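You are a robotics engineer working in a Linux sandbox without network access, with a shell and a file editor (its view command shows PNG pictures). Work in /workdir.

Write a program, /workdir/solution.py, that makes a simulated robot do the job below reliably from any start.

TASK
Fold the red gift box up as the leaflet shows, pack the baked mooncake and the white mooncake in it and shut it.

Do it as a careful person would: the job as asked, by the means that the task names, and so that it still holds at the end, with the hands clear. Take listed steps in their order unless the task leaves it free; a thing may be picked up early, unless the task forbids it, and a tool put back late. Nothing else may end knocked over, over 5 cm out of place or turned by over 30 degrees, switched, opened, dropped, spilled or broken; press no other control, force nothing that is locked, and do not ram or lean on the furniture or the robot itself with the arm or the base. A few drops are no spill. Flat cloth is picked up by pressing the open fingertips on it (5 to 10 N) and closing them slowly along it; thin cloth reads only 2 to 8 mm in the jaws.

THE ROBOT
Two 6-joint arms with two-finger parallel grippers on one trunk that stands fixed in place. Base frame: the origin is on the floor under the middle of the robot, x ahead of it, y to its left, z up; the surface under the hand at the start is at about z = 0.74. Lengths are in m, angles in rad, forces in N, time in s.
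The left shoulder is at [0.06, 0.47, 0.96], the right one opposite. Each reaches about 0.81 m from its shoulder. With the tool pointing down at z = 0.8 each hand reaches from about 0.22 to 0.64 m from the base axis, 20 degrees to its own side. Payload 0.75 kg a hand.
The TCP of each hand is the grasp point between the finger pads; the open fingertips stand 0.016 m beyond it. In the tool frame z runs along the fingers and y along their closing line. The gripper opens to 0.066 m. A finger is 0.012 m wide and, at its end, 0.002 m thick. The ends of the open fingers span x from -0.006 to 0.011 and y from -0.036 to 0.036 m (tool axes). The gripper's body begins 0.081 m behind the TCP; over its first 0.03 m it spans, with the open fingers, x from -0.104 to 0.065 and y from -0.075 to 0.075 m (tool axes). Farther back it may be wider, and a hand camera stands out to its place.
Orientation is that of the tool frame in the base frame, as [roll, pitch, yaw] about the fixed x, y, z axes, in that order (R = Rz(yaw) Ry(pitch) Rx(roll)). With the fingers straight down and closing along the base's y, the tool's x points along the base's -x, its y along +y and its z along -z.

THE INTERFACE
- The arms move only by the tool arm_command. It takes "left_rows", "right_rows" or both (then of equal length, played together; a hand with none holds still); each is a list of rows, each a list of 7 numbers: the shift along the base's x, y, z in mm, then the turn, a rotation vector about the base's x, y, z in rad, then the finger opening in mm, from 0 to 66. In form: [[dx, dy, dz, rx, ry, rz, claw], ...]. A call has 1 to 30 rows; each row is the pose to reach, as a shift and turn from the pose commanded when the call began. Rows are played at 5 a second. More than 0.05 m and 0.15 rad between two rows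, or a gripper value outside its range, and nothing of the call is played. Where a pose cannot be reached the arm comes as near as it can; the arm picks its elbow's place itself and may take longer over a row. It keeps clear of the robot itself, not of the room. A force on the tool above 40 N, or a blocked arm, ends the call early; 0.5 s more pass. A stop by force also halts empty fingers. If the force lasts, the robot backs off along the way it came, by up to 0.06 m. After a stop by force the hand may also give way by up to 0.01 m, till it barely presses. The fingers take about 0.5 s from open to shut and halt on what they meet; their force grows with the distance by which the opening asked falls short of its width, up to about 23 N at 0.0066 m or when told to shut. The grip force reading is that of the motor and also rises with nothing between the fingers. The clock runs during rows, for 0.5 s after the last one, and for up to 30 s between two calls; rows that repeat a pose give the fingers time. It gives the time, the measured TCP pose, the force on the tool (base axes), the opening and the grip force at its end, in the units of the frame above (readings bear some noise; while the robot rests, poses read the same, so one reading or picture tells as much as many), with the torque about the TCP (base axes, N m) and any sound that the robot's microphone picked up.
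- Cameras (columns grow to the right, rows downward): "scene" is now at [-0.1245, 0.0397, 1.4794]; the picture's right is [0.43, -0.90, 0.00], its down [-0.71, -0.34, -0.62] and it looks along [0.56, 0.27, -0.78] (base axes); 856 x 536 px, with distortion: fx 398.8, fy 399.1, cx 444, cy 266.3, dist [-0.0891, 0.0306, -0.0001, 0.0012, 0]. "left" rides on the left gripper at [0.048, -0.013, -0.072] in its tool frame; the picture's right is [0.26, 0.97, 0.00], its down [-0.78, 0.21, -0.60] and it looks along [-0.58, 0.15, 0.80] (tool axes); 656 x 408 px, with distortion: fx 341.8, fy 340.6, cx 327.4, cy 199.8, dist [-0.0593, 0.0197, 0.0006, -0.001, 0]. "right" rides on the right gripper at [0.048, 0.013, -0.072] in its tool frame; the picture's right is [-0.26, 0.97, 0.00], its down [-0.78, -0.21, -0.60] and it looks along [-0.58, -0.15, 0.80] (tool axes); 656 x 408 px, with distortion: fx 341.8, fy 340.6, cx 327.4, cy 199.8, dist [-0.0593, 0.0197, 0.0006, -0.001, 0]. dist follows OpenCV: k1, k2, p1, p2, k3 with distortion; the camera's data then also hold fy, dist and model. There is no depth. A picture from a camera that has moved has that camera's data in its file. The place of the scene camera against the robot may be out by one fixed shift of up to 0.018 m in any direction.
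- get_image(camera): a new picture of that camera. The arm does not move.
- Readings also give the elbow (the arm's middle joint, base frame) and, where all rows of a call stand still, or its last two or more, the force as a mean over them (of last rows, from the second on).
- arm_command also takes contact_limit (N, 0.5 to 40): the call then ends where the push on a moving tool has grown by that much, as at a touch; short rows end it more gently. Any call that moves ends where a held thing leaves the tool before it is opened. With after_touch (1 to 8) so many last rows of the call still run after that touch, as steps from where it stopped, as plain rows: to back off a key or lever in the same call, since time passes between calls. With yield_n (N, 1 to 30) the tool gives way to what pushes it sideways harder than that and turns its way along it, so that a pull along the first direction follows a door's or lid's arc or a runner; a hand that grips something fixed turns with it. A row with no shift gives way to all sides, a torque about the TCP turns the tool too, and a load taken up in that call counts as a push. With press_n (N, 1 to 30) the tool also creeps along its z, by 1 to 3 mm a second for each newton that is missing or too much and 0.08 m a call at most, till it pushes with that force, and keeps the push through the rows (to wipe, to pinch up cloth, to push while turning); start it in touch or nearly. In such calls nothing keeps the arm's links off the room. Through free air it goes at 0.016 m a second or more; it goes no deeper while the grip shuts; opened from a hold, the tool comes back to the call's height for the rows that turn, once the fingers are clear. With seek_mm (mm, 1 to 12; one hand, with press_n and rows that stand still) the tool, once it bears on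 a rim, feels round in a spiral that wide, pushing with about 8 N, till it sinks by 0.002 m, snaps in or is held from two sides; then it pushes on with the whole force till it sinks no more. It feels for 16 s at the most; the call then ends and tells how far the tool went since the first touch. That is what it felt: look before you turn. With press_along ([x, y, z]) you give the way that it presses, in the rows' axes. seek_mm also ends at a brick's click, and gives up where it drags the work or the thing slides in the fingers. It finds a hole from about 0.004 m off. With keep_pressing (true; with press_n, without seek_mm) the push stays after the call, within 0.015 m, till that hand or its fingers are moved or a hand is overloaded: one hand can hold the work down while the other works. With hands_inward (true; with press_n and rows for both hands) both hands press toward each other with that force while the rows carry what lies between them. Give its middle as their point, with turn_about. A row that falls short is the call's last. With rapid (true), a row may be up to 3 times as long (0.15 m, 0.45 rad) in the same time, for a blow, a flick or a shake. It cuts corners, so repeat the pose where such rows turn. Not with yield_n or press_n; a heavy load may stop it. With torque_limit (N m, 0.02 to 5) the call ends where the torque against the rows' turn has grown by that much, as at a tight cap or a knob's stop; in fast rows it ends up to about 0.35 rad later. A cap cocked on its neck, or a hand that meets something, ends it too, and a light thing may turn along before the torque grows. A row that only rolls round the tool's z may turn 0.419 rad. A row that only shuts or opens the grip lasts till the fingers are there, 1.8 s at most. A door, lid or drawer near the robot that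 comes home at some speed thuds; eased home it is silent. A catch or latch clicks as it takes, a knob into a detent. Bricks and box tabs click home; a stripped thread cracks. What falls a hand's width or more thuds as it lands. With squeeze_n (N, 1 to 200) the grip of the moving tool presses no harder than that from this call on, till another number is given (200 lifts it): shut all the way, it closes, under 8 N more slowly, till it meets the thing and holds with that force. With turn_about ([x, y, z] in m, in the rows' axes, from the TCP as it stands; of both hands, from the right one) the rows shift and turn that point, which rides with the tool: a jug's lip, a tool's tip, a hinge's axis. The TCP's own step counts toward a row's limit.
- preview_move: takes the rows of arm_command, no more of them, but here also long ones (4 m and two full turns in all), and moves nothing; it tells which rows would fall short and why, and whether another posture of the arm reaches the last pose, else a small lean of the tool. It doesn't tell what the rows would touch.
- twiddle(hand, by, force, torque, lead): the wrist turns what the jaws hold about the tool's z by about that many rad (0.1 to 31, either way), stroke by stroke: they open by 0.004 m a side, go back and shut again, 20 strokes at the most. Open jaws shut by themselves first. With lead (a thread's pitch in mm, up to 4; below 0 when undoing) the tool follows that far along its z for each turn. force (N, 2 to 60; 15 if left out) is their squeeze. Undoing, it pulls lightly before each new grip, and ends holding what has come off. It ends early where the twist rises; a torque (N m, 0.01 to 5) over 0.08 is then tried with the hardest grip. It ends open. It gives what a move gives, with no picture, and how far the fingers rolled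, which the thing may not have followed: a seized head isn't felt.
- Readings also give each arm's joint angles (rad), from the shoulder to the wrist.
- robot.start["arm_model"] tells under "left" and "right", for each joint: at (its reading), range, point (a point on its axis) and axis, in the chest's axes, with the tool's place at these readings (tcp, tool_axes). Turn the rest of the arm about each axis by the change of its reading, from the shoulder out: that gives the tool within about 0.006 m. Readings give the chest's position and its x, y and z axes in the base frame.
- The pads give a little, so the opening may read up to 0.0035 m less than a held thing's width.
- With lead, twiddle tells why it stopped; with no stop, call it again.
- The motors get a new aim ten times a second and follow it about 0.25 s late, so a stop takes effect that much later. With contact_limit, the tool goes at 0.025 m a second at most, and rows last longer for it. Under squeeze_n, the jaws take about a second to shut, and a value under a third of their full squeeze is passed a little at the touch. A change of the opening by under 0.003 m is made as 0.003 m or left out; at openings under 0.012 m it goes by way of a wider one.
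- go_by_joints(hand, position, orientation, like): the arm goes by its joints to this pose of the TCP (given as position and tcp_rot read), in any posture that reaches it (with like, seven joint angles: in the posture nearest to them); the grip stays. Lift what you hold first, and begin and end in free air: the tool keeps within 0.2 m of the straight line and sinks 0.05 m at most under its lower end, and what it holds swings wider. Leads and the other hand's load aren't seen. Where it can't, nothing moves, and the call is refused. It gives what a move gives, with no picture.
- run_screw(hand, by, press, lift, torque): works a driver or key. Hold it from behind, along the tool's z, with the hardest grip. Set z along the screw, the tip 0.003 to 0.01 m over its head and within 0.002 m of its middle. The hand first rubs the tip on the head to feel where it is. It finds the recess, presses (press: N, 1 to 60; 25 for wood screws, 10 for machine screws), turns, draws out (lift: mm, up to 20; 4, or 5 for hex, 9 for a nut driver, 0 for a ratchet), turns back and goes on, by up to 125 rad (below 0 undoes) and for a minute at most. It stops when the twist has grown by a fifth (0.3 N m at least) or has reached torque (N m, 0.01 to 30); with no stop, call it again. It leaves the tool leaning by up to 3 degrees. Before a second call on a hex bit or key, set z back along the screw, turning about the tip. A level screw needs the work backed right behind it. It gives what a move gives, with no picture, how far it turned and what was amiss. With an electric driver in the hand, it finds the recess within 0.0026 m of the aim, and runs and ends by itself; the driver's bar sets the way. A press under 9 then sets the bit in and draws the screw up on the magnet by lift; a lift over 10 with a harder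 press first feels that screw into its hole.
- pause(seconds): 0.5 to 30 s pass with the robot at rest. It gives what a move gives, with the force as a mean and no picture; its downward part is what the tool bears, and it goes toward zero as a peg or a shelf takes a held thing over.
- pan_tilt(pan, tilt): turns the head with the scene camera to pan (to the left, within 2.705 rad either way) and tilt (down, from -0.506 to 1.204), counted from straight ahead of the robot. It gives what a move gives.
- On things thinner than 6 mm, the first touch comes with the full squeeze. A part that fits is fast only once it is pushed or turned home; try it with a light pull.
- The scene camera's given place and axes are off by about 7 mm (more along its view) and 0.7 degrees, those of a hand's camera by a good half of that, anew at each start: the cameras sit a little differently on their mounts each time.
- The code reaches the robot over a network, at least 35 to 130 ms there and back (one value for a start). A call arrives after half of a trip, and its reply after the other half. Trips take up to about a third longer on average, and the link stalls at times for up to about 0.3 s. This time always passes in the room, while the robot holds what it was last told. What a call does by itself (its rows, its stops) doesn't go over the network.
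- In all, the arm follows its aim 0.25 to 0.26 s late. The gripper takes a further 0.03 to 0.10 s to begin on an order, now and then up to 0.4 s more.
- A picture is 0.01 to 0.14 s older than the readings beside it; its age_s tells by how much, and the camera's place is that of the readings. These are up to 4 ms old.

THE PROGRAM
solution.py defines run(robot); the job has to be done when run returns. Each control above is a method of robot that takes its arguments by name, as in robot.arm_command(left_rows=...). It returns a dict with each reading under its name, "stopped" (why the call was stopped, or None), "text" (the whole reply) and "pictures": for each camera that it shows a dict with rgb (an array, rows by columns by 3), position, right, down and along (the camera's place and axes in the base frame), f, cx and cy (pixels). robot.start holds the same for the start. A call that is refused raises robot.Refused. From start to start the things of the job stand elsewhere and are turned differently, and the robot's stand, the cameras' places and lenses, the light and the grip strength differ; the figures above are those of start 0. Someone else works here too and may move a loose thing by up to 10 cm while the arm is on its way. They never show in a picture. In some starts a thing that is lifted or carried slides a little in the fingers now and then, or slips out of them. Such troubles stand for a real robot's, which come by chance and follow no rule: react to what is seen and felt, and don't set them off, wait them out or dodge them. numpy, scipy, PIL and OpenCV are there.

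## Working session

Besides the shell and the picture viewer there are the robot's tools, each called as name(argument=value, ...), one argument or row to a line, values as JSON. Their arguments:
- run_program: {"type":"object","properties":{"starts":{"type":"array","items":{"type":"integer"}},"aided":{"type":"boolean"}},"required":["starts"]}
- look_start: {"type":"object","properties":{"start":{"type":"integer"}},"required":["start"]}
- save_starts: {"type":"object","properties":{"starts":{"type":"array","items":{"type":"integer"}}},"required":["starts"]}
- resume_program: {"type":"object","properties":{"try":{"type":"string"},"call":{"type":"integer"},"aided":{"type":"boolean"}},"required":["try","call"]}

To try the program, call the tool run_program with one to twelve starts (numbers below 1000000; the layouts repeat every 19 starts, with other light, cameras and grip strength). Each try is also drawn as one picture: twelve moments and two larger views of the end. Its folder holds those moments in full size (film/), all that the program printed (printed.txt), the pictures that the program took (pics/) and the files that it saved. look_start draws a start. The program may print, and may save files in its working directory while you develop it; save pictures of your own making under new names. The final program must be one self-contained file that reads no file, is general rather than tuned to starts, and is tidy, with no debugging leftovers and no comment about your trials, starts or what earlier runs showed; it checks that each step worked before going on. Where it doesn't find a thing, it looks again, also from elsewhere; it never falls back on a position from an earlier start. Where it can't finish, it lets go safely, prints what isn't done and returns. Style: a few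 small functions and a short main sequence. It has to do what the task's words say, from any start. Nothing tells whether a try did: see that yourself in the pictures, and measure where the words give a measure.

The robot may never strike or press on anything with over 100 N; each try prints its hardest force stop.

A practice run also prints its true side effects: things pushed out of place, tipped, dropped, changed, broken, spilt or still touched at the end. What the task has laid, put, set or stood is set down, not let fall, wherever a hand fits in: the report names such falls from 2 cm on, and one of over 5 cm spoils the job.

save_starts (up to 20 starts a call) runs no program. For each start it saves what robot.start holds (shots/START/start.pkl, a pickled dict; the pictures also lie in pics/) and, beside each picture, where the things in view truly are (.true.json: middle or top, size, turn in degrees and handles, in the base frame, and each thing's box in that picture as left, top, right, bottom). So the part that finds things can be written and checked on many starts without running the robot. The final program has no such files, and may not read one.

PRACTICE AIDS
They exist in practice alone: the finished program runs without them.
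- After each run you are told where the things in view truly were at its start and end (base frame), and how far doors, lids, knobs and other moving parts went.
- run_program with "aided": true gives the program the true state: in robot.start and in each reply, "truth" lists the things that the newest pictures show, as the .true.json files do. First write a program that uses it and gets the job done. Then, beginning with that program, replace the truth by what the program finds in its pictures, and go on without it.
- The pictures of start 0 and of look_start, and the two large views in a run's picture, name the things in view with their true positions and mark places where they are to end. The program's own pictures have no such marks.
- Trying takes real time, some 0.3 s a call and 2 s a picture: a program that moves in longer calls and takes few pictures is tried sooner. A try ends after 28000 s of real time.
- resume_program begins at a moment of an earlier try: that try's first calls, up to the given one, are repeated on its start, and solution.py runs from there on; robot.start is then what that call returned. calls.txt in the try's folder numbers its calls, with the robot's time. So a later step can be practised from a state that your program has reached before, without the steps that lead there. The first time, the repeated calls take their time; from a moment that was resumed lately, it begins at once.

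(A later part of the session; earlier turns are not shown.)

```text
truly, at the end (base frame, m): red gift box middle [0.453, -0.11, 0.741], turned 16.0 degrees; red gift box lid flap middle [0.463, -0.144, 0.812], turned to 93.0 degrees (shut 90.0, open 0.0); red gift box lid middle [0.449, -0.096, 0.812], turned to 70.4 degrees (shut 90.0, open 0.0); red gift box wall top middle [0.466, -0.156, 0.792], turned to 93.9 degrees (shut 90.0, open 0.0); red gift box right lid wing middle [0.524, -0.085, 0.797], turned to 94.7 degrees (shut 90.0, open 0.0); red gift box front wall middle [0.467, -0.16, 0.767], turned to 89.4 degrees (shut 90.0, open 0.0); red gift box inner wall middle [0.465, -0.153, 0.767], turned to 85.3 degrees (shut 90.0, open 0.0); red gift box left lid wing middle [0.379, -0.126, 0.797], turned to 93.2 degrees (shut 90.0, open 0.0); red gift box right front ear middle [0.516, -0.142, 0.766], turned to 89.6 degrees (shut 90.0, open 0.0); red gift box right side middle [0.531, -0.087, 0.767], turned to 91.5 degrees (shut 90.0, open 0.0); red gift box left side middle [0.375, -0.132, 0.767], turned to 91.0 degrees (shut 90.0, open 0.0); red gift box back wall middle [0.438, -0.058, 0.767], turned to 84.7 degrees (shut 90.0, open 0.0); red gift box right back ear middle [0.49, -0.049, 0.766], turned to 89.4 degrees (shut 90.0, open 0.0); red gift box left back ear middle [0.389, -0.078, 0.766], turned to 89.4 degrees (shut 90.0, open 0.0); altar set leaflet middle [0.643, -0.08, 0.873], turned 90.0 degrees
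truly, parts that move: red gift box left back ear turns from 90 (shut) to 0 (open) degrees: 0 at the start, -50.6 to 162.6 on the way, 89.4 at the end; red gift box left side turns from 90 (shut) to 0 (open) degrees: -0 at the start, -0 to 152.4 on the way, 91 at the end; red gift box left lid wing turns from 90 (shut) to 0 (open) degrees: 0 at the start, 0 to 172 on the way, 93.2 at the end; red gift box left front ear turns from 90 (shut) to 0 (open) degrees: -0 at the start, -43.6 to 168.1 on the way, 89.6 at the end; red gift box right back ear turns from 90 (shut) to 0 (open) degrees: 0 at the start, -76.9 to 167.7 on the way, 89.4 at the end; red gift box back wall turns from 90 (shut) to 0 (open) degrees: -0 at the start, -0.3 to 90.7 on the way, 84.7 at the end; red gift box right lid wing turns from 90 (shut) to 0 (open) degrees: 0 at the start, 0 to 172 on the way, 94.7 at the end; red gift box right side turns from 90 (shut) to 0 (open) degrees: -0 at the start, -0 to 160.5 on the way, 91.5 at the end
k and lid | back=85 flap=93 lid=70 box [ 453. -110.  741.] 16 t0
search ['0.57 465 -100 27', '0.30 460 -95 59']
search ['0.53 470 -105 31', '0.26 455 -90 63']
search ['0.57 460 -105 23', '0.33 455 -95 55']
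search ['0.56 465 -100 27', '0.29 455 -90 59']
survey [   0.6  460.  -105.     0.4] {}
look 185 r n 263 share 0.55 mis 0.02 step [10.5 19.  16.9] [-0.1 -4.4  5. ] back=134 flap=60 lid=66
look 186 r n 187 share 0.60 mis 0.02 step [14.6  7.4  7.6] [ 1.5 -6.4  3.1] back=89 flap=60 lid=62
look 187 r n 262 share 0.42 mis 0.02 step [35.3 -3.8 22. ] [-4.1 -4.   5.9] back=130 flap=60 lid=60
look 188 r n 128 share 0.34 mis 0.04 step [26.6 17.9 50.8] [-1.8 -5.5  2.9] back=133 flap=60 lid=43
TROUBLE shut_lid () cannot make out the box's back and lid | back=85 flap=93 lid=70 box [ 453. -110.  741.] 16 t0
search ['0.56 465 -100 27', '0.29 455 -90 59']
search ['0.53 470 -105 31', '0.26 450 -85 63']
search ['0.58 460 -105 23', '0.33 455 -95 55']
search ['0.56 465 -100 27', '0.29 455 -90 59']
survey [   0.6  460.  -105.     0.4] {}
look 189 r n 248 share 0.45 mis 0.02 step [15.2 20.6 18.7] [-0.  -4.5  5. ] back=131 flap=60 lid=57
look 190 r n 240 share 0.41 mis 0.02 step [35.5 -2.4 23.1] [-4.1 -4.1  6. ] back=134 flap=60 lid=56
look 191 r n 403 share 0.62 mis 0.01 step [17.2  0.9  2.7] [-0.5 -4.2  5.3] back=128 flap=60 lid=57
look 192 r n 184 share 0.60 mis 0.02 step [16.2  7.8  7.8] [ 1.5 -6.5  3.2] back=90 flap=60 lid=61
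TROUBLE shut_lid () cannot make out the box's back and lid | back=85 flap=93 lid=70 box [ 453. -110.  741.] 16 t0
search ['0.57 465 -100 27', '0.30 460 -95 59']
search ['0.53 470 -105 31', '0.26 455 -90 63']
search ['0.57 460 -100 23', '0.32 455 -95 55']
search ['0.56 465 -100 27', '0.29 450 -85 59']
survey [   0.6  460.  -100.     0.4] {}
look 193 r n 178 share 0.43 mis 0.05 step [ 6.3 15.4 13.6] [-0.1 -4.4  4.9] back=67 flap=60 lid=43
look 194 r n 200 share 0.75 mis 0.02 step [13.5  4.9  4.9] [ 1.5 -6.   3. ] back=90 flap=60 lid=65
look 195 r n 33 share 0.41 mis 0.05 step [ 1.   0.1 -0.2] [ 0.   0.1 -0.1] back=90 flap=60 lid=66
TROUBLE shut_lid () the box is not where it was | back=85 flap=93 lid=70 box [ 453. -110.  741.] 16 t0
search ['0.83 440 -85 16', '0.48 435 -85 48']
survey [  0.8 440.  -85.    0.3] {}
look 197 r n 33 share 0.41 mis 0.05 step [ 0.4  0.  -0.2] [0. 0. 0.] back=88 flap=61 lid=67
TROUBLE shut_lid () the box is not where it was | back=85 flap=93 lid=70 box [ 453. -110.  741.] 16 t0
Not done (the box is not where it was): shut_lid

start 7: the program ran to its end; ended at 1511 s after 785 calls; force stops 0; side effects: none; picture: runs/089_start7/film.png
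truly, at the start (base frame, m): red gift box middle [0.469, 0.355, 0.741], turned -105.0 degrees; baked mooncake middle [0.485, 0.03, 0.755], turned -172.0 degrees; red gift box inside top [0.47, 0.354, 0.743], turned -105.0 degrees; white mooncake middle [0.378, -0.022, 0.755], turned 160.0 degrees; red gift box inner wall middle [0.339, 0.391, 0.741], turned to -0.0 degrees (shut 90.0, open 0.0); red gift box wall top middle [0.366, 0.383, 0.741], turned to -0.0 degrees (shut 90.0, open 0.0); red gift box front wall middle [0.394, 0.376, 0.741], turned to -0.0 degrees (shut 90.0, open 0.0); red gift box right front ear middle [0.365, 0.272, 0.741], turned to -0.0 degrees (shut 90.0, open 0.0); red gift box left front ear middle [0.422, 0.479, 0.741], turned to -0.0 degrees (shut 90.0, open 0.0); red gift box right side middle [0.44, 0.252, 0.741], turned to -0.0 degrees (shut 90.0, open 0.0); red gift box left side middle [0.497, 0.458, 0.741], turned to -0.0 degrees (shut 90.0, open 0.0); red gift box back wall middle [0.543, 0.334, 0.741], turned to -0.0 degrees (shut 90.0, open 0.0); red gift box right back ear middle [0.514, 0.231, 0.741], turned to 0.0 degrees (shut 90.0, open 0.0); red gift box left back ear middle [0.571, 0.438, 0.741], turned to 0.0 degrees (shut 90.0, open 0.0); red gift box lid middle [0.612, 0.315, 0.741], turned to -0.0 degrees (shut 90.0, open 0.0); red gift box right lid wing middle [0.589, 0.223, 0.741], turned to 0.0 degrees (shut 90.0, open 0.0)
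truly, at the end (base frame, m): red gift box middle [0.41, -0.107, 0.741], turned 0.0 degrees; baked mooncake middle [0.382, -0.105, 0.758], turned -171.0 degrees; red gift box inside top [0.41, -0.105, 0.743], turned 0.0 degrees; white mooncake middle [0.441, -0.107, 0.758], turned 159.0 degrees; red gift box wall top middle [0.41, -0.155, 0.793], turned to 84.3 degrees (shut 90.0, open 0.0); red gift box inner wall middle [0.41, -0.152, 0.768], turned to 94.9 degrees (shut 90.0, open 0.0); red gift box front wall middle [0.41, -0.159, 0.767], turned to 89.5 degrees (shut 90.0, open 0.0); red gift box right side middle [0.491, -0.107, 0.767], turned to 90.6 degrees (shut 90.0, open 0.0); red gift box left side middle [0.329, -0.107, 0.767], turned to 90.3 degrees (shut 90.0, open 0.0); red gift box right back ear middle [0.463, -0.06, 0.767], turned to 91.8 degrees (shut 90.0, open 0.0); red gift box left back ear middle [0.357, -0.058, 0.767], turned to 89.6 degrees (shut 90.0, open 0.0); red gift box back wall middle [0.41, -0.03, 0.748], turned to 13.9 degrees (shut 90.0, open 0.0); red gift box right lid wing middle [0.484, 0.038, 0.782], turned to 99.1 degrees (shut 90.0, open 0.0); red gift box lid middle [0.41, 0.04, 0.765], turned to -0.3 degrees (shut 90.0, open 0.0); red gift box left lid wing middle [0.334, 0.038, 0.782], turned to 93.8 degrees (shut 90.0, open 0.0); red gift box lid flap middle [0.41, 0.094, 0.795], turned to 51.2 degrees (shut 90.0, open 0.0)
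truly, parts that move: red gift box inner wall turns from 90 (shut) to 0 (open) degrees: -0 at the start, -1.4 to 110.1 on the way, 94.9 at the end; red gift box wall top turns from 90 (shut) to 0 (open) degrees: -0 at the start, -0 to 98.1 on the way, 84.3 at the end; red gift box front wall turns from 90 (shut) to 0 (open) degrees: -0 at the start, -0.1 to 90.6 on the way, 89.5 at the end; red gift box right front ear turns from 90 (shut) to 0 (open) degrees: -0 at the start, -77.5 to 167.2 on the way, 89.6 at the end; red gift box left front ear turns from 90 (shut) to 0 (open) degrees: -0 at the start, -71.3 to 168.4 on the way, 89.6 at the end; red gift box right side turns from 90 (shut) to 0 (open) degrees: -0 at the start, -0 to 160.7 on the way, 90.6 at the end; red gift box left side turns from 90 (shut) to 0 (open) degrees: -0 at the start, -0 to 158.8 on the way, 90.3 at the end; red gift box back wall turns from 90 (shut) to 0 (open) degrees: -0 at the start, -0.2 to 43.1 on the way, 13.9 at the end
 -73. 758.]
   packed [30.3  1.5  2.9] back=14 box [405. -73. 741.] 1 t0
== 20 shut_lid t=1315 cpu 180 wall 1729
TROUBLE shut_lid () no room to shut the lid | back=14 box [405. -73. 741.] 1 t0
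search ['0.89 390 -85 5', '0.57 325 -65 -27']
survey [  0.9 390.  -85.    0.1] {}
look 139 r n 415 share 0.66 mis 0.01 step [ 7.5 13.2 11.7] [-0.1 -2.5  2.7] back=38 flap=53 lid=-34
TROUBLE shut_lid () no room to shut the lid | back=14 box [405. -73. 741.] 1 t0
search ['0.90 405 -70 5', '0.59 335 -50 -27']
survey [  0.9 405.  -70.    0.1] {}
look 140 r n 356 share 0.66 mis 0.01 step [ 8.5 -2.  -2.2] [-0.  -3.   3.3] back=38 flap=53 lid=-34
look 141 r n 82 share 0.60 mis 0.01 step [-0.4 -0.1  0.2] [ 0. -0.  0.] back=38 flap=53 lid=-34
look 142 r n 94 share 0.57 mis 0.01 step [-1.8  1.3  1.3] [ 0.2  1.5 -1.2] back=38 flap=53 lid=-34
   haul r cost 0.03 grip 8.8 to [420. -95.] miss [-0. -2.] yaw 2 back=14 flap=51 box [425. -98. 741.] 0 t0
TROUBLE shut_lid () no room to shut the lid | back=14 flap=51 box [405. -73. 741.] 1 t0
search ['0.88 420 -95 2', '0.57 350 -70 -30']
survey [  0.9 420.  -95.    0. ] {}
look 143 r n 401 share 0.70 mis 0.01 step [0.8 0.5 0.1] [ 0.1 -1.3  1.5] back=38 flap=54 lid=-34
   haul r cost 0.85 grip 8.8 to [395. -45.] miss [-1. -0.] yaw 0 back=14 flap=51 box [397. -48. 741.] 0 t0
TROUBLE shut_lid () no room to shut the lid | back=14 flap=51 box [425. -98. 741.] 0 t0
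search ['0.89 390 -40 0', '0.58 320 -10 -32']
survey [  0.9 390.  -40.    0. ] {}
look 146 r n 399 share 0.68 mis 0.01 step [-5.6 -1.3 -1.6] [ 0.1 -0.  -0. ] back=38 flap=54 lid=-34
look 147 r n 105 share 0.72 mis 0.01 step [ 0.9 -1.5 -0.9] [ 0.1 -0.   0.1] back=38 flap=54 lid=-34
look 148 r n 160 share 0.71 mis 0.01 step [-0.3 -1.3 -1.2] [ 0.   0.  -0.1] back=38 flap=54 lid=-34
   haul r cost 0.10 grip 8.8 to [430. -70.] miss [ 2. -0.] yaw 0 back=14 flap=51 box [434. -72. 741.] 0 t0
TROUBLE shut_lid () no room to shut the lid | back=14 flap=51 box [397. -48. 741.] 0 t0
search ['0.90 435 -75 4', '0.60 365 -50 -28']
survey [  0.9 435.  -75.    0.1] {}
look 149 r n 346 share 0.68 mis 0.01 step [14.5 -1.  -0.9] [ 0.  -2.9  3.2] back=37 flap=55 lid=-34
look 150 r n 58 share 0.66 mis 0.01 step [0.8 0.5 0.2] [-0.   0.1  0. ] back=37 flap=55 lid=-34
   haul r cost 0.28 grip 8.8 to [ 405. -105.] miss [1. 1.] yaw -0 back=14 flap=51 box [ 410. -107.  741.] 0 t0
TROUBLE shut_lid () no room to shut the lid | back=14 flap=51 box [434. -72. 741.] 0 t0
Not done (no room to shut the lid): shut_lid

start 8: the program ran to its end; ended at 1520 s after 757 calls; force stops 0; side effects: none; picture: runs/089_start8/film.png
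truly, at the start (base frame, m): red gift box middle [0.427, 0.29, 0.741], turned -62.0 degrees; baked mooncake middle [0.453, 0.065, 0.755], turned -141.0 degrees; red gift box inside top [0.429, 0.291, 0.743], turned -62.0 degrees; white mooncake middle [0.368, -0.044, 0.755], turned -163.0 degrees; red gift box right front ear middle [0.409, 0.159, 0.741], turned to -0.0 degrees (shut 90.0, open 0.0); red gift box left side middle [0.377, 0.384, 0.741], turned to -0.0 degrees (shut 90.0, open 0.0); red gift box left back ear middle [0.444, 0.42, 0.741], turned to 0.0 degrees (shut 90.0, open 0.0); red gift box inner wall middle [0.308, 0.227, 0.741], turned to -0.0 degrees (shut 90.0, open 0.0); red gift box right side middle [0.478, 0.195, 0.741], turned to -0.0 degrees (shut 90.0, open 0.0); red gift box left front ear middle [0.308, 0.348, 0.741], turned to -0.0 degrees (shut 90.0, open 0.0); red gift box wall top middle [0.333, 0.24, 0.741], turned to -0.0 degrees (shut 90.0, open 0.0); red gift box left lid wing middle [0.516, 0.445, 0.741], turned to 0.0 degrees (shut 90.0, open 0.0); red gift box front wall middle [0.359, 0.254, 0.741], turned to -0.0 degrees (shut 90.0, open 0.0); red gift box back wall middle [0.495, 0.326, 0.741], turned to -0.0 degrees (shut 90.0, open 0.0); red gift box lid middle [0.559, 0.36, 0.741], turned to -0.0 degrees (shut 90.0, open 0.0); red gift box right back ear middle [0.545, 0.232, 0.741], turned to 0.0 degrees (shut 90.0, open 0.0)
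truly, at the end (base frame, m): red gift box middle [0.42, -0.076, 0.741], turned -8.0 degrees; red gift box wall top middle [0.413, -0.124, 0.792], turned to 91.8 degrees (shut 90.0, open 0.0); red gift box front wall middle [0.413, -0.127, 0.767], turned to 89.5 degrees (shut 90.0, open 0.0); red gift box lid flap middle [0.414, -0.115, 0.773], turned to 87.8 degrees (shut 90.0, open 0.0); red gift box inner wall middle [0.414, -0.12, 0.767], turned to 87.4 degrees (shut 90.0, open 0.0); red gift box left lid wing middle [0.346, -0.061, 0.776], turned to 95.9 degrees (shut 90.0, open 0.0); red gift box left side middle [0.34, -0.064, 0.767], turned to 91.5 degrees (shut 90.0, open 0.0); red gift box lid middle [0.421, -0.069, 0.793], turned to 91.8 degrees (shut 90.0, open 0.0); red gift box left back ear middle [0.375, -0.02, 0.766], turned to 89.7 degrees (shut 90.0, open 0.0); red gift box right lid wing middle [0.494, -0.082, 0.776], turned to 98.0 degrees (shut 90.0, open 0.0); red gift box right side middle [0.5, -0.087, 0.767], turned to 91.5 degrees (shut 90.0, open 0.0); red gift box back wall middle [0.427, -0.023, 0.767], turned to 87.5 degrees (shut 90.0, open 0.0)
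truly, parts that move: red gift box right front ear turns from 90 (shut) to 0 (open) degrees: -0 at the start, -77 to 165.5 on the way, 89.6 at the end; red gift box left side turns from 90 (shut) to 0 (open) degrees: -0 at the start, -0 to 159.2 on the way, 91.5 at the end; red gift box left back ear turns from 90 (shut) to 0 (open) degrees: 0 at the start, -72.6 to 163.3 on the way, 89.7 at the end; red gift box inner wall turns from 90 (shut) to 0 (open) degrees: -0 at the start, -1.3 to 109.6 on the way, 87.4 at the end; red gift box right side turns from 90 (shut) to 0 (open) degrees: -0 at the start, -0 to 160.6 on the way, 91.5 at the end; red gift box left front ear turns from 90 (shut) to 0 (open) degrees: -0 at the start, -72.7 to 165.5 on the way, 89.6 at the end; red gift box wall top turns from 90 (shut) to 0 (open) degrees: -0 at the start, -0 to 98.4 on the way, 91.8 at the end; red gift box left lid wing turns from 90 (shut) to 0 (open) degrees: 0 at the start, 0 to 168.7 on the way, 95.9 at the end
 -1.3] gap 66 F [-5.2  5.7  1.5] | back=56 flap=54 lid=45 box [409. -69. 741.] 1 t0
 in l tip [23.7 55.8 60.3] err [22.5  5.  19.6] gap 66 F [-2.   8.6 13.3] | back=74 bear+=109 bear-=106 flap=54 lid=57 box [428. -81. 741.] -9 t0
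 insist [ -0.   -2.5 -12. ] l tip [22.6 53.6 59.3] err [21.5  2.8 18.6] gap 66 F [-0.2  7.3 15.3] | back=75 bear+=109 bear-=106 flap=54 lid=57 box [428. -81. 741.] -9 t0
 147 80 3 r tip [  0.6 -44.5  86.7] err [0.6 0.1 0.5] gap 0 F [-4.3 -4.9  3.2] | back=81 bear+=108 bear-=106 flap=88 lid=59 box [427. -80. 741.] -9 t0
       l err [13.3  6.3  2.1] 12.0
 147 118 6 r tip [  2.  -32.8  79.3] err [ 1.9 -1.4  1.1] gap 0 F [-5.2 -6.1  3.9] | back=82 bear+=106 bear-=104 flap=115 lid=60 box [427. -79. 741.] -9 t0
       l err [12.1  5.4  0.7] 12.0
 147 118 9 r tip [  1.3 -31.2  78.6] err [1.2 0.2 0.4] gap 0 F [-3.7 -6.8  2.2] | back=83 bear+=104 bear-=103 flap=119 lid=60 box [426. -79. 741.] -9 t0
       l err [11.4  5.4 -0.4] 12.0
 147 118 12 r tip [  1.  -30.2  79.7] err [0.9 1.2 1.5] gap 0 F [-5.4 -5.7  2.1] | back=83 bear+=103 bear-=102 flap=122 lid=61 box [426. -78. 741.] -9 t0
       l err [10.7  4.7 -1. ] 12.0
 147 118 13 r tip [  1.2 -29.8  80. ] err [1.1 1.6 1.7] gap 0 F [-2.8 -5.2  1.2] | back=83 bear+=101 bear-=100 flap=124 lid=61 box [425. -78. 741.] -9 t0
       l err [10.1  4.4 -1.3] 12.0
 147 118 15 r tip [  0.7 -30.   79.5] err [0.6 1.4 1.3] gap 0 F [-3.3 -6.5  2. ] | back=83 flap=126 lid=64 box [424. -77. 741.] -8 t0
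       l err [ 9.3  3.8 -2.7] 12.0
 147 118 16 r tip [  1.3 -29.9  79.6] err [1.2 1.5 1.3] gap 0 F [-3.5 -6.6  1.5] | back=83 flap=127 lid=64 box [424. -77. 741.] -8 t0
       l err [ 9.2  4.1 -3.3] 12.0
 161 110 16 r tip [ -4.1 -35.9  58.1] err [-4.   3.3  0.7] gap 0 F [-2.3 -3.7  0.7] | back=88 flap=133 lid=73 box [423. -77. 741.] -8 t0
       l err [ 6.2  1.9 -1.6] 12.0
 161 70 0 r tip [ -0.5 -54.2  62.4] err [-0.4 -1.1 -1.9] gap 0 F [ 4.1  2.2 -4.5] | back=86 flap=95 lid=81 box [420. -76. 741.] -8 t0
       l err [ 2.8  3.  -7. ] 12.0
 alone l tip [ 2.6 57.3 35.2] err [ 2.8  3.  -7. ] gap 66 F [-0.1  1.4  3.1] | back=86 flap=95 lid=81 box [420. -76. 741.] -8 t0
 down l tip [ 2.  56.7 38.8] err [ 2.1  2.2 -3.1] gap 66 F [-5.3  8.9  3.3] | back=90 flap=86 lid=94 box [420. -76. 741.] -8 t0
look 134 r n 242 share 0.69 mis 0.05 step [-3.6  3.   2.3] [-0.1 -6.   6.8] back=89 flap=84 lid=91
shut back=89 flap=84 lid=91 | back=87.5 lid=91.8 flap=87.8 wing+=98.0 wing-=95.9 bear-=89.7 front=89.5 tab [-44.06, 0.31]

start 9: the program ran to its end; ended at 1419 s after 711 calls; force stops 0; side effects: none; picture: runs/089_start9/film.png
truly, at the start (base frame, m): red gift box middle [0.409, 0.222, 0.741], turned 85.0 degrees; baked mooncake middle [0.407, -0.109, 0.755], turned -19.0 degrees; red gift box inside top [0.408, 0.222, 0.743], turned 85.0 degrees; white mooncake middle [0.473, 0.053, 0.755], turned 23.0 degrees; red gift box right front ear middle [0.496, 0.322, 0.741], turned to -0.0 degrees (shut 90.0, open 0.0); red gift box right side middle [0.419, 0.329, 0.741], turned to -0.0 degrees (shut 90.0, open 0.0); red gift box right back ear middle [0.342, 0.335, 0.741], turned to 0.0 degrees (shut 90.0, open 0.0); red gift box front wall middle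 [0.486, 0.215, 0.741], turned to -0.0 degrees (shut 90.0, open 0.0); red gift box wall top middle [0.515, 0.213, 0.741], turned to -0.0 degrees (shut 90.0, open 0.0); red gift box inner wall middle [0.543, 0.21, 0.741], turned to -0.0 degrees (shut 90.0, open 0.0); red gift box back wall middle [0.332, 0.229, 0.741], turned to -0.0 degrees (shut 90.0, open 0.0); red gift box right lid wing middle [0.266, 0.329, 0.741], turned to 0.0 degrees (shut 90.0, open 0.0); red gift box lid middle [0.261, 0.235, 0.741], turned to -0.0 degrees (shut 90.0, open 0.0); red gift box left back ear middle [0.324, 0.122, 0.741], turned to 0.0 degrees (shut 90.0, open 0.0); red gift box left side middle [0.4, 0.115, 0.741], turned to -0.0 degrees (shut 90.0, open 0.0); red gift box left front ear middle [0.477, 0.109, 0.741], turned to -0.0 degrees (shut 90.0, open 0.0)
truly, at the end (base frame, m): red gift box middle [0.405, -0.071, 0.741], turned 1.0 degrees; red gift box wall top middle [0.405, -0.12, 0.793], turned to 85.8 degrees (shut 90.0, open 0.0); red gift box front wall middle [0.405, -0.123, 0.767], turned to 89.5 degrees (shut 90.0, open 0.0); red gift box inner wall middle [0.405, -0.116, 0.768], turned to 93.3 degrees (shut 90.0, open 0.0); red gift box lid flap middle [0.405, -0.112, 0.766], turned to 84.0 degrees (shut 90.0, open 0.0); red gift box left side middle [0.323, -0.073, 0.767], turned to 90.5 degrees (shut 90.0, open 0.0); red gift box left lid wing middle [0.329, -0.067, 0.772], turned to 94.0 degrees (shut 90.0, open 0.0); red gift box lid middle [0.404, -0.064, 0.79], turned to 95.7 degrees (shut 90.0, open 0.0); red gift box left back ear middle [0.351, -0.024, 0.767], turned to 89.6 degrees (shut 90.0, open 0.0); red gift box back wall middle [0.404,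 -0.019, 0.767], turned to 87.8 degrees (shut 90.0, open 0.0); red gift box right lid wing middle [0.479, -0.065, 0.772], turned to 98.5 degrees (shut 90.0, open 0.0); red gift box right side middle [0.486, -0.07, 0.767], turned to 90.6 degrees (shut 90.0, open 0.0); red gift box right back ear middle [0.456, -0.022, 0.767], turned to 89.5 degrees (shut 90.0, open 0.0); altar set leaflet middle [0.641, -0.08, 0.873], turned 90.0 degrees
truly, parts that move: red gift box right front ear turns from 90 (shut) to 0 (open) degrees: -0 at the start, -77.6 to 165.8 on the way, 89.6 at the end; red gift box right side turns from 90 (shut) to 0 (open) degrees: -0 at the start, -0 to 160.7 on the way, 90.6 at the end; red gift box right back ear turns from 90 (shut) to 0 (open) degrees: 0 at the start, -77.6 to 166.4 on the way, 89.5 at the end; red gift box front wall turns from 90 (shut) to 0 (open) degrees: -0 at the start, -0.2 to 90.6 on the way, 89.5 at the end; red gift box wall top turns from 90 (shut) to 0 (open) degrees: -0 at the start, -0 to 98.4 on the way, 85.8 at the end; red gift box inner wall turns from 90 (shut) to 0 (open) degrees: -0 at the start, -0.4 to 109.6 on the way, 93.3 at the end; red gift box back wall turns from 90 (shut) to 0 (open) degrees: -0 at the start, -0.1 to 90.5 on the way, 87.8 at the end; red gift box right lid wing turns from 90 (shut) to 0 (open) degrees: 0 at the start, 0 to 172 on the way, 98.5 at the end
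0 flap=71 lid=61 box [401. -70. 741.] 1 t0
       l err [ 2.3  3.2 -4. ] 6.0
 147 118 6 r tip [  2.  -34.9  78.5] err [ 1.9 -3.5  0.4] gap 0 F [-6.6 -9.1  3.8] | back=84 flap=88 lid=68 box [403. -69. 741.] 1 t0
       l err [ 2.7  3.5 -4.3] 6.0
 147 118 9 r tip [  2.9 -34.6  78.4] err [ 2.8 -3.1  0.3] gap 0 F [-5.5 -8.9  3.1] | back=84 flap=91 lid=68 box [403. -69. 741.] 1 t0
       l err [ 2.9  3.5 -4.2] 6.0
 147 118 12 r tip [  3.1 -34.2  78.5] err [ 2.9 -2.7  0.4] gap 0 F [ -3.5 -10.    2.2] | back=84 flap=92 lid=68 box [404. -69. 741.] 2 t0
       l err [ 3.7  3.5 -4.3] 6.0
 147 118 15 r tip [  4.8 -34.   78.6] err [ 4.6 -2.5  0.4] gap 0 F [ -4.4 -10.3   2.9] | back=84 flap=93 lid=68 box [404. -69. 741.] 2 t0
       l err [ 4.2  3.5 -4.1] 6.0
 147 118 18 r tip [  6.7 -32.3  81. ] err [ 6.4 -0.9  2.6] gap 0 F [-2.  -9.6  2.9] | back=84 flap=96 lid=68 box [404. -70. 741.] 2 t0
       l err [ 4.2  2.8 -3.7] 6.0
 147 118 20 r tip [  6.2 -32.   81.4] err [ 5.9 -0.6  3. ] gap 0 F [-2.2 -9.9  3.5] | back=84 flap=96 lid=68 box [404. -70. 741.] 2 t0
       l err [ 4.1  3.3 -4.1] 6.0
 161 110 20 r tip [  5.3 -39.3  62.9] err [ 5.  -0.2  5.4] gap 0 F [-0.4 -5.3  2.6] | back=90 flap=112 lid=65 box [406. -71. 741.] 1 t0
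       l err [ 6.3 -1.9  7.1] 6.0
 161 110 20 r tip [  2.7 -37.6  61.5] err [2.6 1.5 4. ] gap 0 F [-0.9 -4.6  1.1] | back=90 flap=118 lid=65 box [406. -72. 741.] 1 t0
       l err [ 6.1 -2.2  6.8] 9.0
 161 110 20 r tip [  2.5 -37.5  61.4] err [2.4 1.6 3.9] gap 0 F [ 0.2 -4.8  2.3] | back=90 flap=120 lid=66 box [406. -72. 741.] 1 t0
       l err [ 5.8 -2.6  5.8] 12.0
 161 110 20 r tip [  2.8 -37.5  61.2] err [2.6 1.7 3.7] gap 0 F [-1.  -5.   1.5] | back=90 flap=122 lid=68 box [406. -72. 741.] 1 t0
       l err [ 5.6 -2.6  3.9] 15.0
 161 70 0 r tip [  0.  -52.9  63.9] err [-0.1  0.1 -0.4] gap 0 F [ 4.2  2.3 -4.5] | back=87 flap=94 lid=84 box [405. -72. 741.] 1 t0
       l err [ 1.4  2.3 -8.6] 15.0
 alone l tip [ 1.4 56.8 33.6] err [ 1.4  2.3 -8.6] gap 66 F [ 0.8 -0.5  4.5] | back=87 flap=94 lid=84 box [405. -72. 741.] 1 t0
 down l tip [ 1.1 56.2 39.6] err [ 1.3  1.7 -2.5] gap 66 F [-6.3 10.3  3.3] | back=90 flap=87 lid=93 box [405. -72. 741.] 1 t0
look 128 r n 209 share 0.63 mis 0.05 step [-1.4  0.7 -0. ] [-0.1  0.4 -0.4] back=90 flap=84 lid=94
look 129 r n 247 share 0.76 mis 0.04 step [-2.6 -1.2 -1.3] [ 0.   0.3 -0.3] back=90 flap=84 lid=93
shut back=90 flap=84 lid=93 | back=87.8 lid=95.7 flap=84.0 wing+=98.5 wing-=94.0 front=89.5 tab [-43.99, 1.02]

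start 10: the program ran to its end; ended at 1594 s after 819 calls; force stops 0; side effects: none; picture: runs/089_start10/film.png
truly, at the start (base frame, m): red gift box middle [0.44, 0.232, 0.741], turned -90.0 degrees; baked mooncake middle [0.429, 0.013, 0.755], turned 80.0 degrees; red gift box inside top [0.441, 0.232, 0.743], turned -90.0 degrees; white mooncake middle [0.443, -0.114, 0.755], turned 51.0 degrees; red gift box front wall middle [0.362, 0.233, 0.741], turned to -0.0 degrees (shut 90.0, open 0.0); red gift box wall top middle [0.334, 0.233, 0.741], turned to -0.0 degrees (shut 90.0, open 0.0); red gift box inner wall middle [0.305, 0.233, 0.741], turned to -0.0 degrees (shut 90.0, open 0.0); red gift box right front ear middle [0.362, 0.126, 0.741], turned to -0.0 degrees (shut 90.0, open 0.0); red gift box left front ear middle [0.363, 0.34, 0.741], turned to -0.0 degrees (shut 90.0, open 0.0); red gift box right side middle [0.439, 0.125, 0.741], turned to -0.0 degrees (shut 90.0, open 0.0); red gift box left side middle [0.44, 0.339, 0.741], turned to -0.0 degrees (shut 90.0, open 0.0); red gift box back wall middle [0.517, 0.232, 0.741], turned to -0.0 degrees (shut 90.0, open 0.0); red gift box right back ear middle [0.516, 0.125, 0.741], turned to 0.0 degrees (shut 90.0, open 0.0); red gift box left back ear middle [0.517, 0.339, 0.741], turned to 0.0 degrees (shut 90.0, open 0.0); red gift box lid middle [0.589, 0.232, 0.741], turned to -0.0 degrees (shut 90.0, open 0.0); red gift box right lid wing middle [0.591, 0.137, 0.741], turned to 0.0 degrees (shut 90.0, open 0.0)
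truly, at the end (base frame, m): red gift box middle [0.407, -0.075, 0.741], turned 1.0 degrees; red gift box wall top middle [0.408, -0.124, 0.793], turned to 83.0 degrees (shut 90.0, open 0.0); red gift box front wall middle [0.408, -0.127, 0.767], turned to 89.5 degrees (shut 90.0, open 0.0); red gift box inner wall middle [0.408, -0.12, 0.768], turned to 96.2 degrees (shut 90.0, open 0.0); red gift box left side middle [0.326, -0.077, 0.767], turned to 90.2 degrees (shut 90.0, open 0.0); red gift box lid flap middle [0.408, -0.115, 0.765], turned to 83.4 degrees (shut 90.0, open 0.0); red gift box left lid wing middle [0.331, -0.071, 0.772], turned to 94.4 degrees (shut 90.0, open 0.0); red gift box lid middle [0.407, -0.068, 0.789], turned to 96.3 degrees (shut 90.0, open 0.0); red gift box right front ear middle [0.46, -0.122, 0.767], turned to 89.6 degrees (shut 90.0, open 0.0); red gift box back wall middle [0.406, -0.023, 0.767], turned to 87.8 degrees (shut 90.0, open 0.0); red gift box right lid wing middle [0.481, -0.067, 0.772], turned to 98.6 degrees (shut 90.0, open 0.0); red gift box right side middle [0.488, -0.073, 0.767], turned to 90.4 degrees (shut 90.0, open 0.0); red gift box right back ear middle [0.459, -0.025, 0.767], turned to 89.5 degrees (shut 90.0, open 0.0); altar set leaflet middle [0.641, -0.18, 0.873], turned 90.0 degrees
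truly, parts that move: red gift box front wall turns from 90 (shut) to 0 (open) degrees: -0 at the start, -0.1 to 90.6 on the way, 89.5 at the end; red gift box wall top turns from 90 (shut) to 0 (open) degrees: -0 at the start, -0 to 98.3 on the way, 83 at the end; red gift box inner wall turns from 90 (shut) to 0 (open) degrees: -0 at the start, -1.5 to 109.9 on the way, 96.2 at the end; red gift box right front ear turns from 90 (shut) to 0 (open) degrees: -0 at the start, -77.2 to 167.5 on the way, 89.6 at the end; red gift box left front ear turns from 90 (shut) to 0 (open) degrees: -0 at the start, -70.3 to 164.1 on the way, 89.6 at the end; red gift box right side turns from 90 (shut) to 0 (open) degrees: -0 at the start, -0 to 160.6 on the way, 90.4 at the end; red gift box left side turns from 90 (shut) to 0 (open) degrees: -0 at the start, -0 to 158.4 on the way, 90.2 at the end; red gift box back wall turns from 90 (shut) to 0 (open) degrees: -0 at the start, -1.6 to 90.5 on the way, 87.8 at the end
r tip [  3.2 -35.5  78. ] err [ 3.1 -4.  -0.1] gap 0 F [-5.7 -8.6  4.6] | back=84 flap=87 lid=68 top=83 box [406. -72. 741.] 2 t0
       l err [ 2.2  2.8 -4.3] 6.0
 147 118 9 r tip [  4.7 -34.7  78.2] err [ 4.6 -3.3  0.1] gap 0 F [-5.5 -9.1  2.8] | back=84 flap=89 lid=68 top=83 box [407. -72. 741.] 2 t0
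       l err [ 2.6  2.8 -4.1] 6.0
 147 118 12 r tip [  5.  -34.6  77.9] err [ 4.8 -3.1 -0.2] gap 0 F [ -4.6 -10.    2.7] | back=84 flap=89 lid=68 top=83 box [407. -72. 741.] 2 t0
       l err [ 2.9  2.9 -3.9] 6.0
 147 118 15 r tip [  5.9 -33.2  79.5] err [ 5.6 -1.8  1.2] gap 0 F [-2.7 -8.9  3.4] | back=84 flap=96 lid=67 top=83 box [408. -73. 741.] 2 t0
       l err [ 2.8  2.6 -3.8] 6.0
 147 118 17 r tip [  7.8 -32.3  80.8] err [ 7.5 -0.9  2.4] gap 0 F [-0.4 -7.7  2.2] | back=84 flap=96 lid=67 top=83 box [408. -73. 741.] 2 t0
       l err [ 2.8  2.7 -3.9] 6.0
 147 118 19 r tip [  8.5 -31.8  82. ] err [ 8.1 -0.4  3.6] gap 0 F [ -3.1 -10.1   2.9] | back=84 flap=96 lid=67 top=83 box [408. -73. 741.] 2 t0
       l err [ 2.5  2.6 -3.8] 6.0
 161 110 19 r tip [  4.3 -38.7  61.2] err [4.1 0.4 3.8] gap 0 F [ 0.  -4.8  1.7] | back=90 flap=113 lid=66 top=83 box [409. -74. 741.] 2 t0
       l err [ 4.1 -2.8  5.1] 6.0
 161 110 19 r tip [  3.6 -38.4  60.3] err [3.4 0.7 2.8] gap 0 F [ 0.  -4.3  1.7] | back=90 flap=115 lid=66 top=83 box [409. -75. 741.] 2 t0
       l err [ 4.4 -2.9  4.8] 9.0
 161 110 19 r tip [  3.3 -38.4  60.2] err [3.1 0.7 2.7] gap 0 F [ 0.6 -4.3  3.2] | back=90 flap=118 lid=66 top=83 box [408. -76. 741.] 2 t0
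       l err [ 3.8 -3.9  5. ] 12.0
 161 110 19 r tip [  3.3 -38.2  60.1] err [3.2 0.9 2.6] gap 0 F [ 1.7 -4.5  1.1] | back=90 flap=120 lid=69 top=83 box [408. -76. 741.] 2 t0
       l err [ 3.2 -3.9  2.7] 15.0
 161 70 0 r tip [ -0.1 -51.8  62.5] err [-0.1  1.2 -1.9] gap 0 F [ 3.1  2.5 -4.3] | back=86 flap=95 lid=82 top=83 box [407. -75. 741.] 1 t0
       l err [ 0.5  0.6 -6.5] 15.0
 alone l tip [ 0.4 55.  35.6] err [ 0.5  0.6 -6.5] gap 66 F [ 0.6 -1.2  4.4] | back=86 flap=95 lid=82 top=83 box [407. -75. 741.] 1 t0
 down l tip [-0.2 57.5 38.8] err [-0.1  2.6 -3.5] gap 66 F [-7.5 10.   2.6] | back=90 flap=86 lid=94 top=83 box [407. -75. 741.] 2 t0
look 161 r n 217 share 0.66 mis 0.05 step [-2.4  0.3  0.3] [ 0.1  0.4 -0.5] back=90 flap=84 lid=94
look 162 r n 309 share 0.78 mis 0.04 step [-3.6 -2.1 -1.7] [ 0.   0.4 -0.5] back=91 flap=84 lid=94
shut back=91 flap=84 lid=94 | back=87.8 lid=96.3 flap=83.4 wing+=98.6 wing-=94.4 front=89.5 tab [-44.12, 1.35]

start 11: the program ran to its end; ended at 2794 s after 1378 calls; force stops 1, the hardest at 40 N; side effects: none; picture: runs/089_start11/film.png
truly, at the start (base frame, m): red gift box middle [0.384, 0.244, 0.741], turned 144.0 degrees; baked mooncake middle [0.442, -0.091, 0.755], turned -170.0 degrees; red gift box inside top [0.383, 0.243, 0.743], turned 144.0 degrees; white mooncake middle [0.365, -0.066, 0.755], turned 91.0 degrees; red gift box left lid wing middle [0.37, 0.066, 0.741], turned to 0.0 degrees (shut 90.0, open 0.0); red gift box right side middle [0.297, 0.308, 0.741], turned to -0.0 degrees (shut 90.0, open 0.0); red gift box back wall middle [0.338, 0.182, 0.741], turned to -0.0 degrees (shut 90.0, open 0.0); red gift box right back ear middle [0.252, 0.246, 0.741], turned to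 0.0 degrees (shut 90.0, open 0.0); red gift box lid flap middle [0.255, 0.07, 0.741], turned to -0.0 degrees (shut 90.0, open 0.0); red gift box front wall middle [0.429, 0.307, 0.741], turned to -0.0 degrees (shut 90.0, open 0.0); red gift box right front ear middle [0.343, 0.37, 0.741], turned to -0.0 degrees (shut 90.0, open 0.0); red gift box lid middle [0.295, 0.124, 0.741], turned to -0.0 degrees (shut 90.0, open 0.0); red gift box wall top middle [0.446, 0.33, 0.741], turned to -0.0 degrees (shut 90.0, open 0.0); red gift box right lid wing middle [0.218, 0.178, 0.741], turned to 0.0 degrees (shut 90.0, open 0.0); red gift box left side middle [0.47, 0.181, 0.741], turned to -0.0 degrees (shut 90.0, open 0.0); red gift box left back ear middle [0.424, 0.119, 0.741], turned to 0.0 degrees (shut 90.0, open 0.0)
truly, at the end (base frame, m): red gift box middle [0.401, -0.193, 0.741], turned 0.0 degrees; baked mooncake middle [0.434, -0.178, 0.758], turned -172.0 degrees; red gift box inside top [0.401, -0.192, 0.743], turned 0.0 degrees; white mooncake middle [0.375, -0.176, 0.758], turned 81.0 degrees; red gift box lid flap middle [0.401, -0.1, 0.883], turned to 46.7 degrees (shut 90.0, open 0.0); red gift box lid middle [0.401, -0.095, 0.82], turned to 40.6 degrees (shut 90.0, open 0.0); red gift box right lid wing middle [0.476, -0.112, 0.826], turned to 96.2 degrees (shut 90.0, open 0.0); red gift box left lid wing middle [0.321, -0.111, 0.825], turned to 79.6 degrees (shut 90.0, open 0.0); red gift box back wall middle [0.401, -0.122, 0.758], turned to 40.1 degrees (shut 90.0, open 0.0); red gift box left back ear middle [0.348, -0.145, 0.767], turned to 89.9 degrees (shut 90.0, open 0.0); red gift box right back ear middle [0.453, -0.146, 0.766], turned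 to 90.4 degrees (shut 90.0, open 0.0); red gift box wall top middle [0.401, -0.242, 0.792], turned to 90.5 degrees (shut 90.0, open 0.0); red gift box right side middle [0.482, -0.194, 0.767], turned to 91.4 degrees (shut 90.0, open 0.0); red gift box left side middle [0.319, -0.193, 0.767], turned to 89.2 degrees (shut 90.0, open 0.0); red gift box inner wall middle [0.401, -0.238, 0.767], turned to 88.7 degrees (shut 90.0, open 0.0); red gift box front wall middle [0.401, -0.245, 0.767], turned to 89.4 degrees (shut 90.0, open 0.0)
truly, parts that move: red gift box left lid wing turns from 90 (shut) to 0 (open) degrees: 0 at the start, 0 to 172 on the way, 79.6 at the end; red gift box right side turns from 90 (shut) to 0 (open) degrees: -0 at the start, -0 to 159.8 on the way, 91.4 at the end; red gift box back wall turns from 90 (shut) to 0 (open) degrees: -0 at the start, -0.2 to 90.7 on the way, 40.1 at the end; red gift box right back ear turns from 90 (shut) to 0 (open) degrees: 0 at the start, -70.6 to 165.3 on the way, 90.4 at the end; red gift box lid flap turns from 90 (shut) to 0 (open) degrees: -0 at the start, -0 to 96.8 on the way, 46.7 at the end; red gift box front wall turns from 90 (shut) to 0 (open) degrees: -0 at the start, -0.2 to 90.6 on the way, 89.4 at the end; red gift box right front ear turns from 90 (shut) to 0 (open) degrees: -0 at the start, -74.4 to 162.2 on the way, 89.6 at the end; red gift box lid turns from 90 (shut) to 0 (open) degrees: -0 at the start, -0.3 to 85.5 on the way, 40.6 at the end
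tilt 41 az 90 cam -180 | r cost 0.30 tilt 58 az -90 cam 90
look 253 r n 171 share 0.54 mis 0.01 step [ 1.3 -0.3 -1.2] [ 0.1  0.  -0.1] back=44 flap=50 lid=48
 4 l tip [  0.5 117.3  70.6] err [ 0.3  1.2 -0.9] gap 66 F [-5.3  5.2  1.3] | back=54 flap=50 lid=48 wing-=80 box [ 392. -110.  741.] -1 t0
 in l tip [25.9 61.6 56.3] err [26.   9.2 15.4] gap 66 F [-2.9 14.6 13.2] | back=64 flap=50 lid=57 wing-=79 box [ 409. -139.  741.] -13 t0
 insist [  0.   -2.5 -12. ] l tip [25.4 60.9 56.2] err [25.6  8.5 15.3] gap 66 F [-2.2 12.4 16.3] | back=65 flap=50 lid=57 wing-=79 box [ 409. -139.  741.] -13 t0
 147 80 3 r tip [  0.2 -42.3  87.1] err [0.2 2.3 1. ] gap 0 F [-3.4 -1.3  2.4] | back=60 flap=43 lid=58 wing-=80 box [ 394. -170.  741.] -6 t0
       l err [ -3.1   5.2 -15.3] 12.0
 147 118 6 r tip [ -1.9 -28.   81.1] err [-1.8  3.4  2.8] gap 0 F [-2.8 -2.1  3.7] | back=62 flap=43 lid=57 wing-=80 box [ 394. -170.  741.] -6 t0
       l err [ -3.9   3.2 -14.3] 12.0
 161 110 6 r tip [ -2.7 -35.8  57.7] err [-2.5  3.4  0.3] gap 0 F [-2.1 -0.2  3.1] | back=63 flap=43 lid=58 wing-=80 box [ 396. -181.  741.] -4 t0
       l err [-1.6  2.1 -7.8] 12.0
 161 70 0 r tip [ -1.2 -52.8  63.2] err [-1.2  0.3 -1. ] gap 0 F [ 4.6  1.9 -3.1] | back=62 flap=43 lid=58 wing-=80 box [ 396. -182.  741.] -3 t0
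       l err [ -2.1   3.9 -12.1] 12.0
 alone l tip [-2.2 58.6 30.4] err [ -2.1   3.9 -12.1] gap 66 F [-4.8  8.3  4.1] | back=62 flap=43 lid=58 wing-=80 box [ 396. -182.  741.] -3 t0
 down l tip [-11.8  76.   32.8] err [-11.7  21.2  -9.6] gap 66 F [0.2 1.2 2. ] | back=52 flap=43 lid=49 wing-=80 box [ 400. -194.  741.] 0 t0
look 254 r n 37 share 0.11 mis 0.20 step [1.9 6.6 5.9] [ 0.   0.1 -0.2] back=88 flap=84 lid=94
look 255 r n 41 share 0.21 mis 0.21 step [-6.7 -6.8 -4.2] [-0.   0.1 -0.1] back=86 flap=84 lid=93
look 256 r n 85 share 0.19 mis 0.10 step [-8.1  9.6  7. ] [ 0.   0.3 -0.4] back=91 flap=84 lid=95
look 257 r n 43 share 0.16 mis 0.07 step [ 9.6  4.5 12.6] [ 0.3  0.5 -0.4] back=91 flap=86 lid=11
look 258 r n 11 share 0.24 mis 0.03 step [-8.8  1.7  5.9] [-1.2  0.9 -2. ] back=92 flap=57 lid=24
look 259 r n 23 share 0.26 mis 0.08 step [-9.3  4.5  3.1] [ 0.   0.4 -0.5] back=89 flap=70 lid=33
look 260 r n 2 share 0.11 mis 0.03 step [-1.4  2.7  2.4] [ 0.  -0.3  0.4] back=81 flap=60 lid=32
TROUBLE shut_lid () cannot make out the box's back and lid and flap | back=52 flap=43 lid=49 wing-=80 box [ 400. -194.  741.] 0 t0
Not done (cannot make out the box's back and lid and flap): shut_lid

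start 12: the program ran to its end; ended at 1474 s after 741 calls; force stops 0; side effects: none; picture: runs/089_start12/film.png
truly, at the start (base frame, m): red gift box middle [0.429, 0.289, 0.741], turned -61.0 degrees; baked mooncake middle [0.534, 0.003, 0.755], turned 86.0 degrees; red gift box inside top [0.43, 0.29, 0.743], turned -61.0 degrees; white mooncake middle [0.384, -0.065, 0.755], turned -170.0 degrees; red gift box left side middle [0.376, 0.382, 0.741], turned to -0.0 degrees (shut 90.0, open 0.0); red gift box left front ear middle [0.309, 0.344, 0.741], turned to -0.0 degrees (shut 90.0, open 0.0); red gift box front wall middle [0.361, 0.251, 0.741], turned to -0.0 degrees (shut 90.0, open 0.0); red gift box left back ear middle [0.443, 0.42, 0.741], turned to 0.0 degrees (shut 90.0, open 0.0); red gift box wall top middle [0.336, 0.237, 0.741], turned to -0.0 degrees (shut 90.0, open 0.0); red gift box back wall middle [0.496, 0.327, 0.741], turned to -0.0 degrees (shut 90.0, open 0.0); red gift box inner wall middle [0.311, 0.223, 0.741], turned to -0.0 degrees (shut 90.0, open 0.0); red gift box right side middle [0.481, 0.195, 0.741], turned to -0.0 degrees (shut 90.0, open 0.0); red gift box left lid wing middle [0.515, 0.445, 0.741], turned to 0.0 degrees (shut 90.0, open 0.0); red gift box lid middle [0.559, 0.362, 0.741], turned to -0.0 degrees (shut 90.0, open 0.0); red gift box right front ear middle [0.413, 0.158, 0.741], turned to -0.0 degrees (shut 90.0, open 0.0); red gift box right back ear middle [0.548, 0.233, 0.741], turned to 0.0 degrees (shut 90.0, open 0.0)
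truly, at the end (base frame, m): red gift box middle [0.403, -0.069, 0.741], turned 3.0 degrees; red gift box wall top middle [0.405, -0.118, 0.793], turned to 82.1 degrees (shut 90.0, open 0.0); red gift box front wall middle [0.405, -0.121, 0.767], turned to 89.5 degrees (shut 90.0, open 0.0); red gift box inner wall middle [0.405, -0.114, 0.768], turned to 97.1 degrees (shut 90.0, open 0.0); red gift box lid flap middle [0.405, -0.11, 0.766], turned to 84.2 degrees (shut 90.0, open 0.0); red gift box left side middle [0.322, -0.073, 0.767], turned to 89.9 degrees (shut 90.0, open 0.0); red gift box left lid wing middle [0.327, -0.067, 0.772], turned to 93.9 degrees (shut 90.0, open 0.0); red gift box lid middle [0.403, -0.062, 0.79], turned to 95.4 degrees (shut 90.0, open 0.0); red gift box left back ear middle [0.348, -0.024, 0.767], turned to 89.5 degrees (shut 90.0, open 0.0); red gift box back wall middle [0.401, -0.017, 0.767], turned to 87.7 degrees (shut 90.0, open 0.0); red gift box right lid wing middle [0.477, -0.06, 0.772], turned to 98.2 degrees (shut 90.0, open 0.0); red gift box right side middle [0.484, -0.066, 0.767], turned to 90.0 degrees (shut 90.0, open 0.0); red gift box right back ear middle [0.454, -0.019, 0.767], turned to 89.5 degrees (shut 90.0, open 0.0)
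truly, parts that move: red gift box left side turns from 90 (shut) to 0 (open) degrees: -0 at the start, -0 to 158.9 on the way, 89.9 at the end; red gift box left front ear turns from 90 (shut) to 0 (open) degrees: -0 at the start, -71.7 to 164.6 on the way, 89.6 at the end; red gift box front wall turns from 90 (shut) to 0 (open) degrees: -0 at the start, -0.2 to 90.6 on the way, 89.5 at the end; red gift box left back ear turns from 90 (shut) to 0 (open) degrees: 0 at the start, -71.6 to 164.9 on the way, 89.5 at the end; red gift box wall top turns from 90 (shut) to 0 (open) degrees: -0 at the start, -0 to 97.4 on the way, 82.1 at the end; red gift box back wall turns from 90 (shut) to 0 (open) degrees: -0 at the start, -0.1 to 90.5 on the way, 87.7 at the end; red gift box inner wall turns from 90 (shut) to 0 (open) degrees: -0 at the start, -1.4 to 108.4 on the way, 97.1 at the end; red gift box right side turns from 90 (shut) to 0 (open) degrees: -0 at the start, -0 to 160.6 on the way, 90 at the end
 6.6  5. ] | back=90 flap=52 inner=97 lid=52 top=82 box [404. -69. 741.] 1 t0
 insist [-0.  -2.5 -6. ] l tip [ 2.6 56.7 42.1] err [2.5 3.6 0.8] gap 66 F [-4.3  6.6  5. ] | back=90 flap=52 inner=97 lid=52 top=82 box [404. -69. 741.] 1 t0
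 147 80 3 r tip [ -0.3 -44.9  86.8] err [-0.4 -0.3  0.6] gap 0 F [-4.2 -4.5  4.2] | back=89 flap=74 inner=97 lid=60 top=82 box [404. -69. 741.] 1 t0
       l err [ 0.6  3.8 -3.7] 6.0
 147 118 6 r tip [  2.  -35.1  78.3] err [ 1.9 -3.7  0.2] gap 0 F [-5.9 -8.2  4.8] | back=84 flap=88 inner=97 lid=68 top=82 box [406. -67. 741.] 1 t0
       l err [ 1.5  3.5 -3.2] 6.0
 147 118 9 r tip [  3.1 -34.4  79. ] err [ 2.9 -3.   0.8] gap 0 F [-4.3 -8.5  4.1] | back=84 flap=89 inner=97 lid=68 top=82 box [406. -67. 741.] 1 t0
       l err [ 2.2  3.4 -2.8] 6.0
 147 118 12 r tip [  2.8 -34.2  78.6] err [ 2.6 -2.8  0.5] gap 0 F [-5.2 -9.   2.5] | back=84 flap=91 inner=97 lid=68 top=82 box [406. -67. 741.] 2 t0
       l err [ 2.4  3.5 -2.6] 6.0
 147 118 15 r tip [  3.3 -33.6  78.8] err [ 3.1 -2.1  0.6] gap 0 F [-4.9 -9.4  1.9] | back=84 flap=94 inner=97 lid=67 top=82 box [407. -68. 741.] 2 t0
       l err [ 2.4  3.6 -2.3] 6.0
 147 118 18 r tip [  5.2 -31.9  81.2] err [ 5.  -0.5  2.9] gap 0 F [-3.8 -9.6  4.4] | back=84 flap=98 inner=97 lid=67 top=82 box [407. -68. 741.] 2 t0
       l err [ 2.4  2.9 -2. ] 6.0
 147 118 20 r tip [  4.9 -31.7  81.4] err [ 4.6 -0.3  3.1] gap 0 F [ -3.  -10.3   4.2] | back=84 flap=99 inner=97 lid=67 top=82 box [407. -68. 741.] 2 t0
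       l err [ 2.7  2.8 -1.9] 6.0
 161 110 20 r tip [  2.1 -38.5  60.6] err [2.  0.6 3.1] gap 0 F [-1.6 -6.   3.4] | back=86 flap=98 inner=97 lid=78 top=82 box [406. -67. 741.] 1 t0
       l err [ 2.3  2.7 -1.5] 6.0
 161 70 0 r tip [ -0.8 -53.1  62.4] err [-0.8 -0.  -1.9] gap 0 F [ 5.4  2.5 -5.2] | back=86 flap=96 inner=97 lid=78 top=82 box [403. -70. 741.] 3 t0
       l err [-3.2 -0.5 -1.4] 6.0
 alone l tip [-3.4 53.5 40.7] err [-3.2 -0.5 -1.4] gap 66 F [0.5 0.5 2.2] | back=86 flap=96 inner=97 lid=78 top=82 box [403. -70. 741.] 3 t0
 down l tip [-0.9 56.1 40.3] err [-1.   1.5 -1.9] gap 66 F [-6.5 11.3  3.1] | back=88 flap=84 inner=97 lid=95 top=82 box [403. -70. 741.] 3 t0
look 140 r n 185 share 0.65 mis 0.05 step [-1.  -0.7 -0.8] [-0.   1.7 -1.9] back=90 flap=84 lid=94
look 141 r n 235 share 0.79 mis 0.04 step [-0.6 -1.  -0.8] [-0.1  1.6 -2. ] back=90 flap=84 lid=93
shut back=90 flap=84 lid=93 | back=87.7 lid=95.4 flap=84.2 wing+=98.2 wing-=93.9 bear+=89.5 front=89.5 tab [-44.14, 1.45]
```

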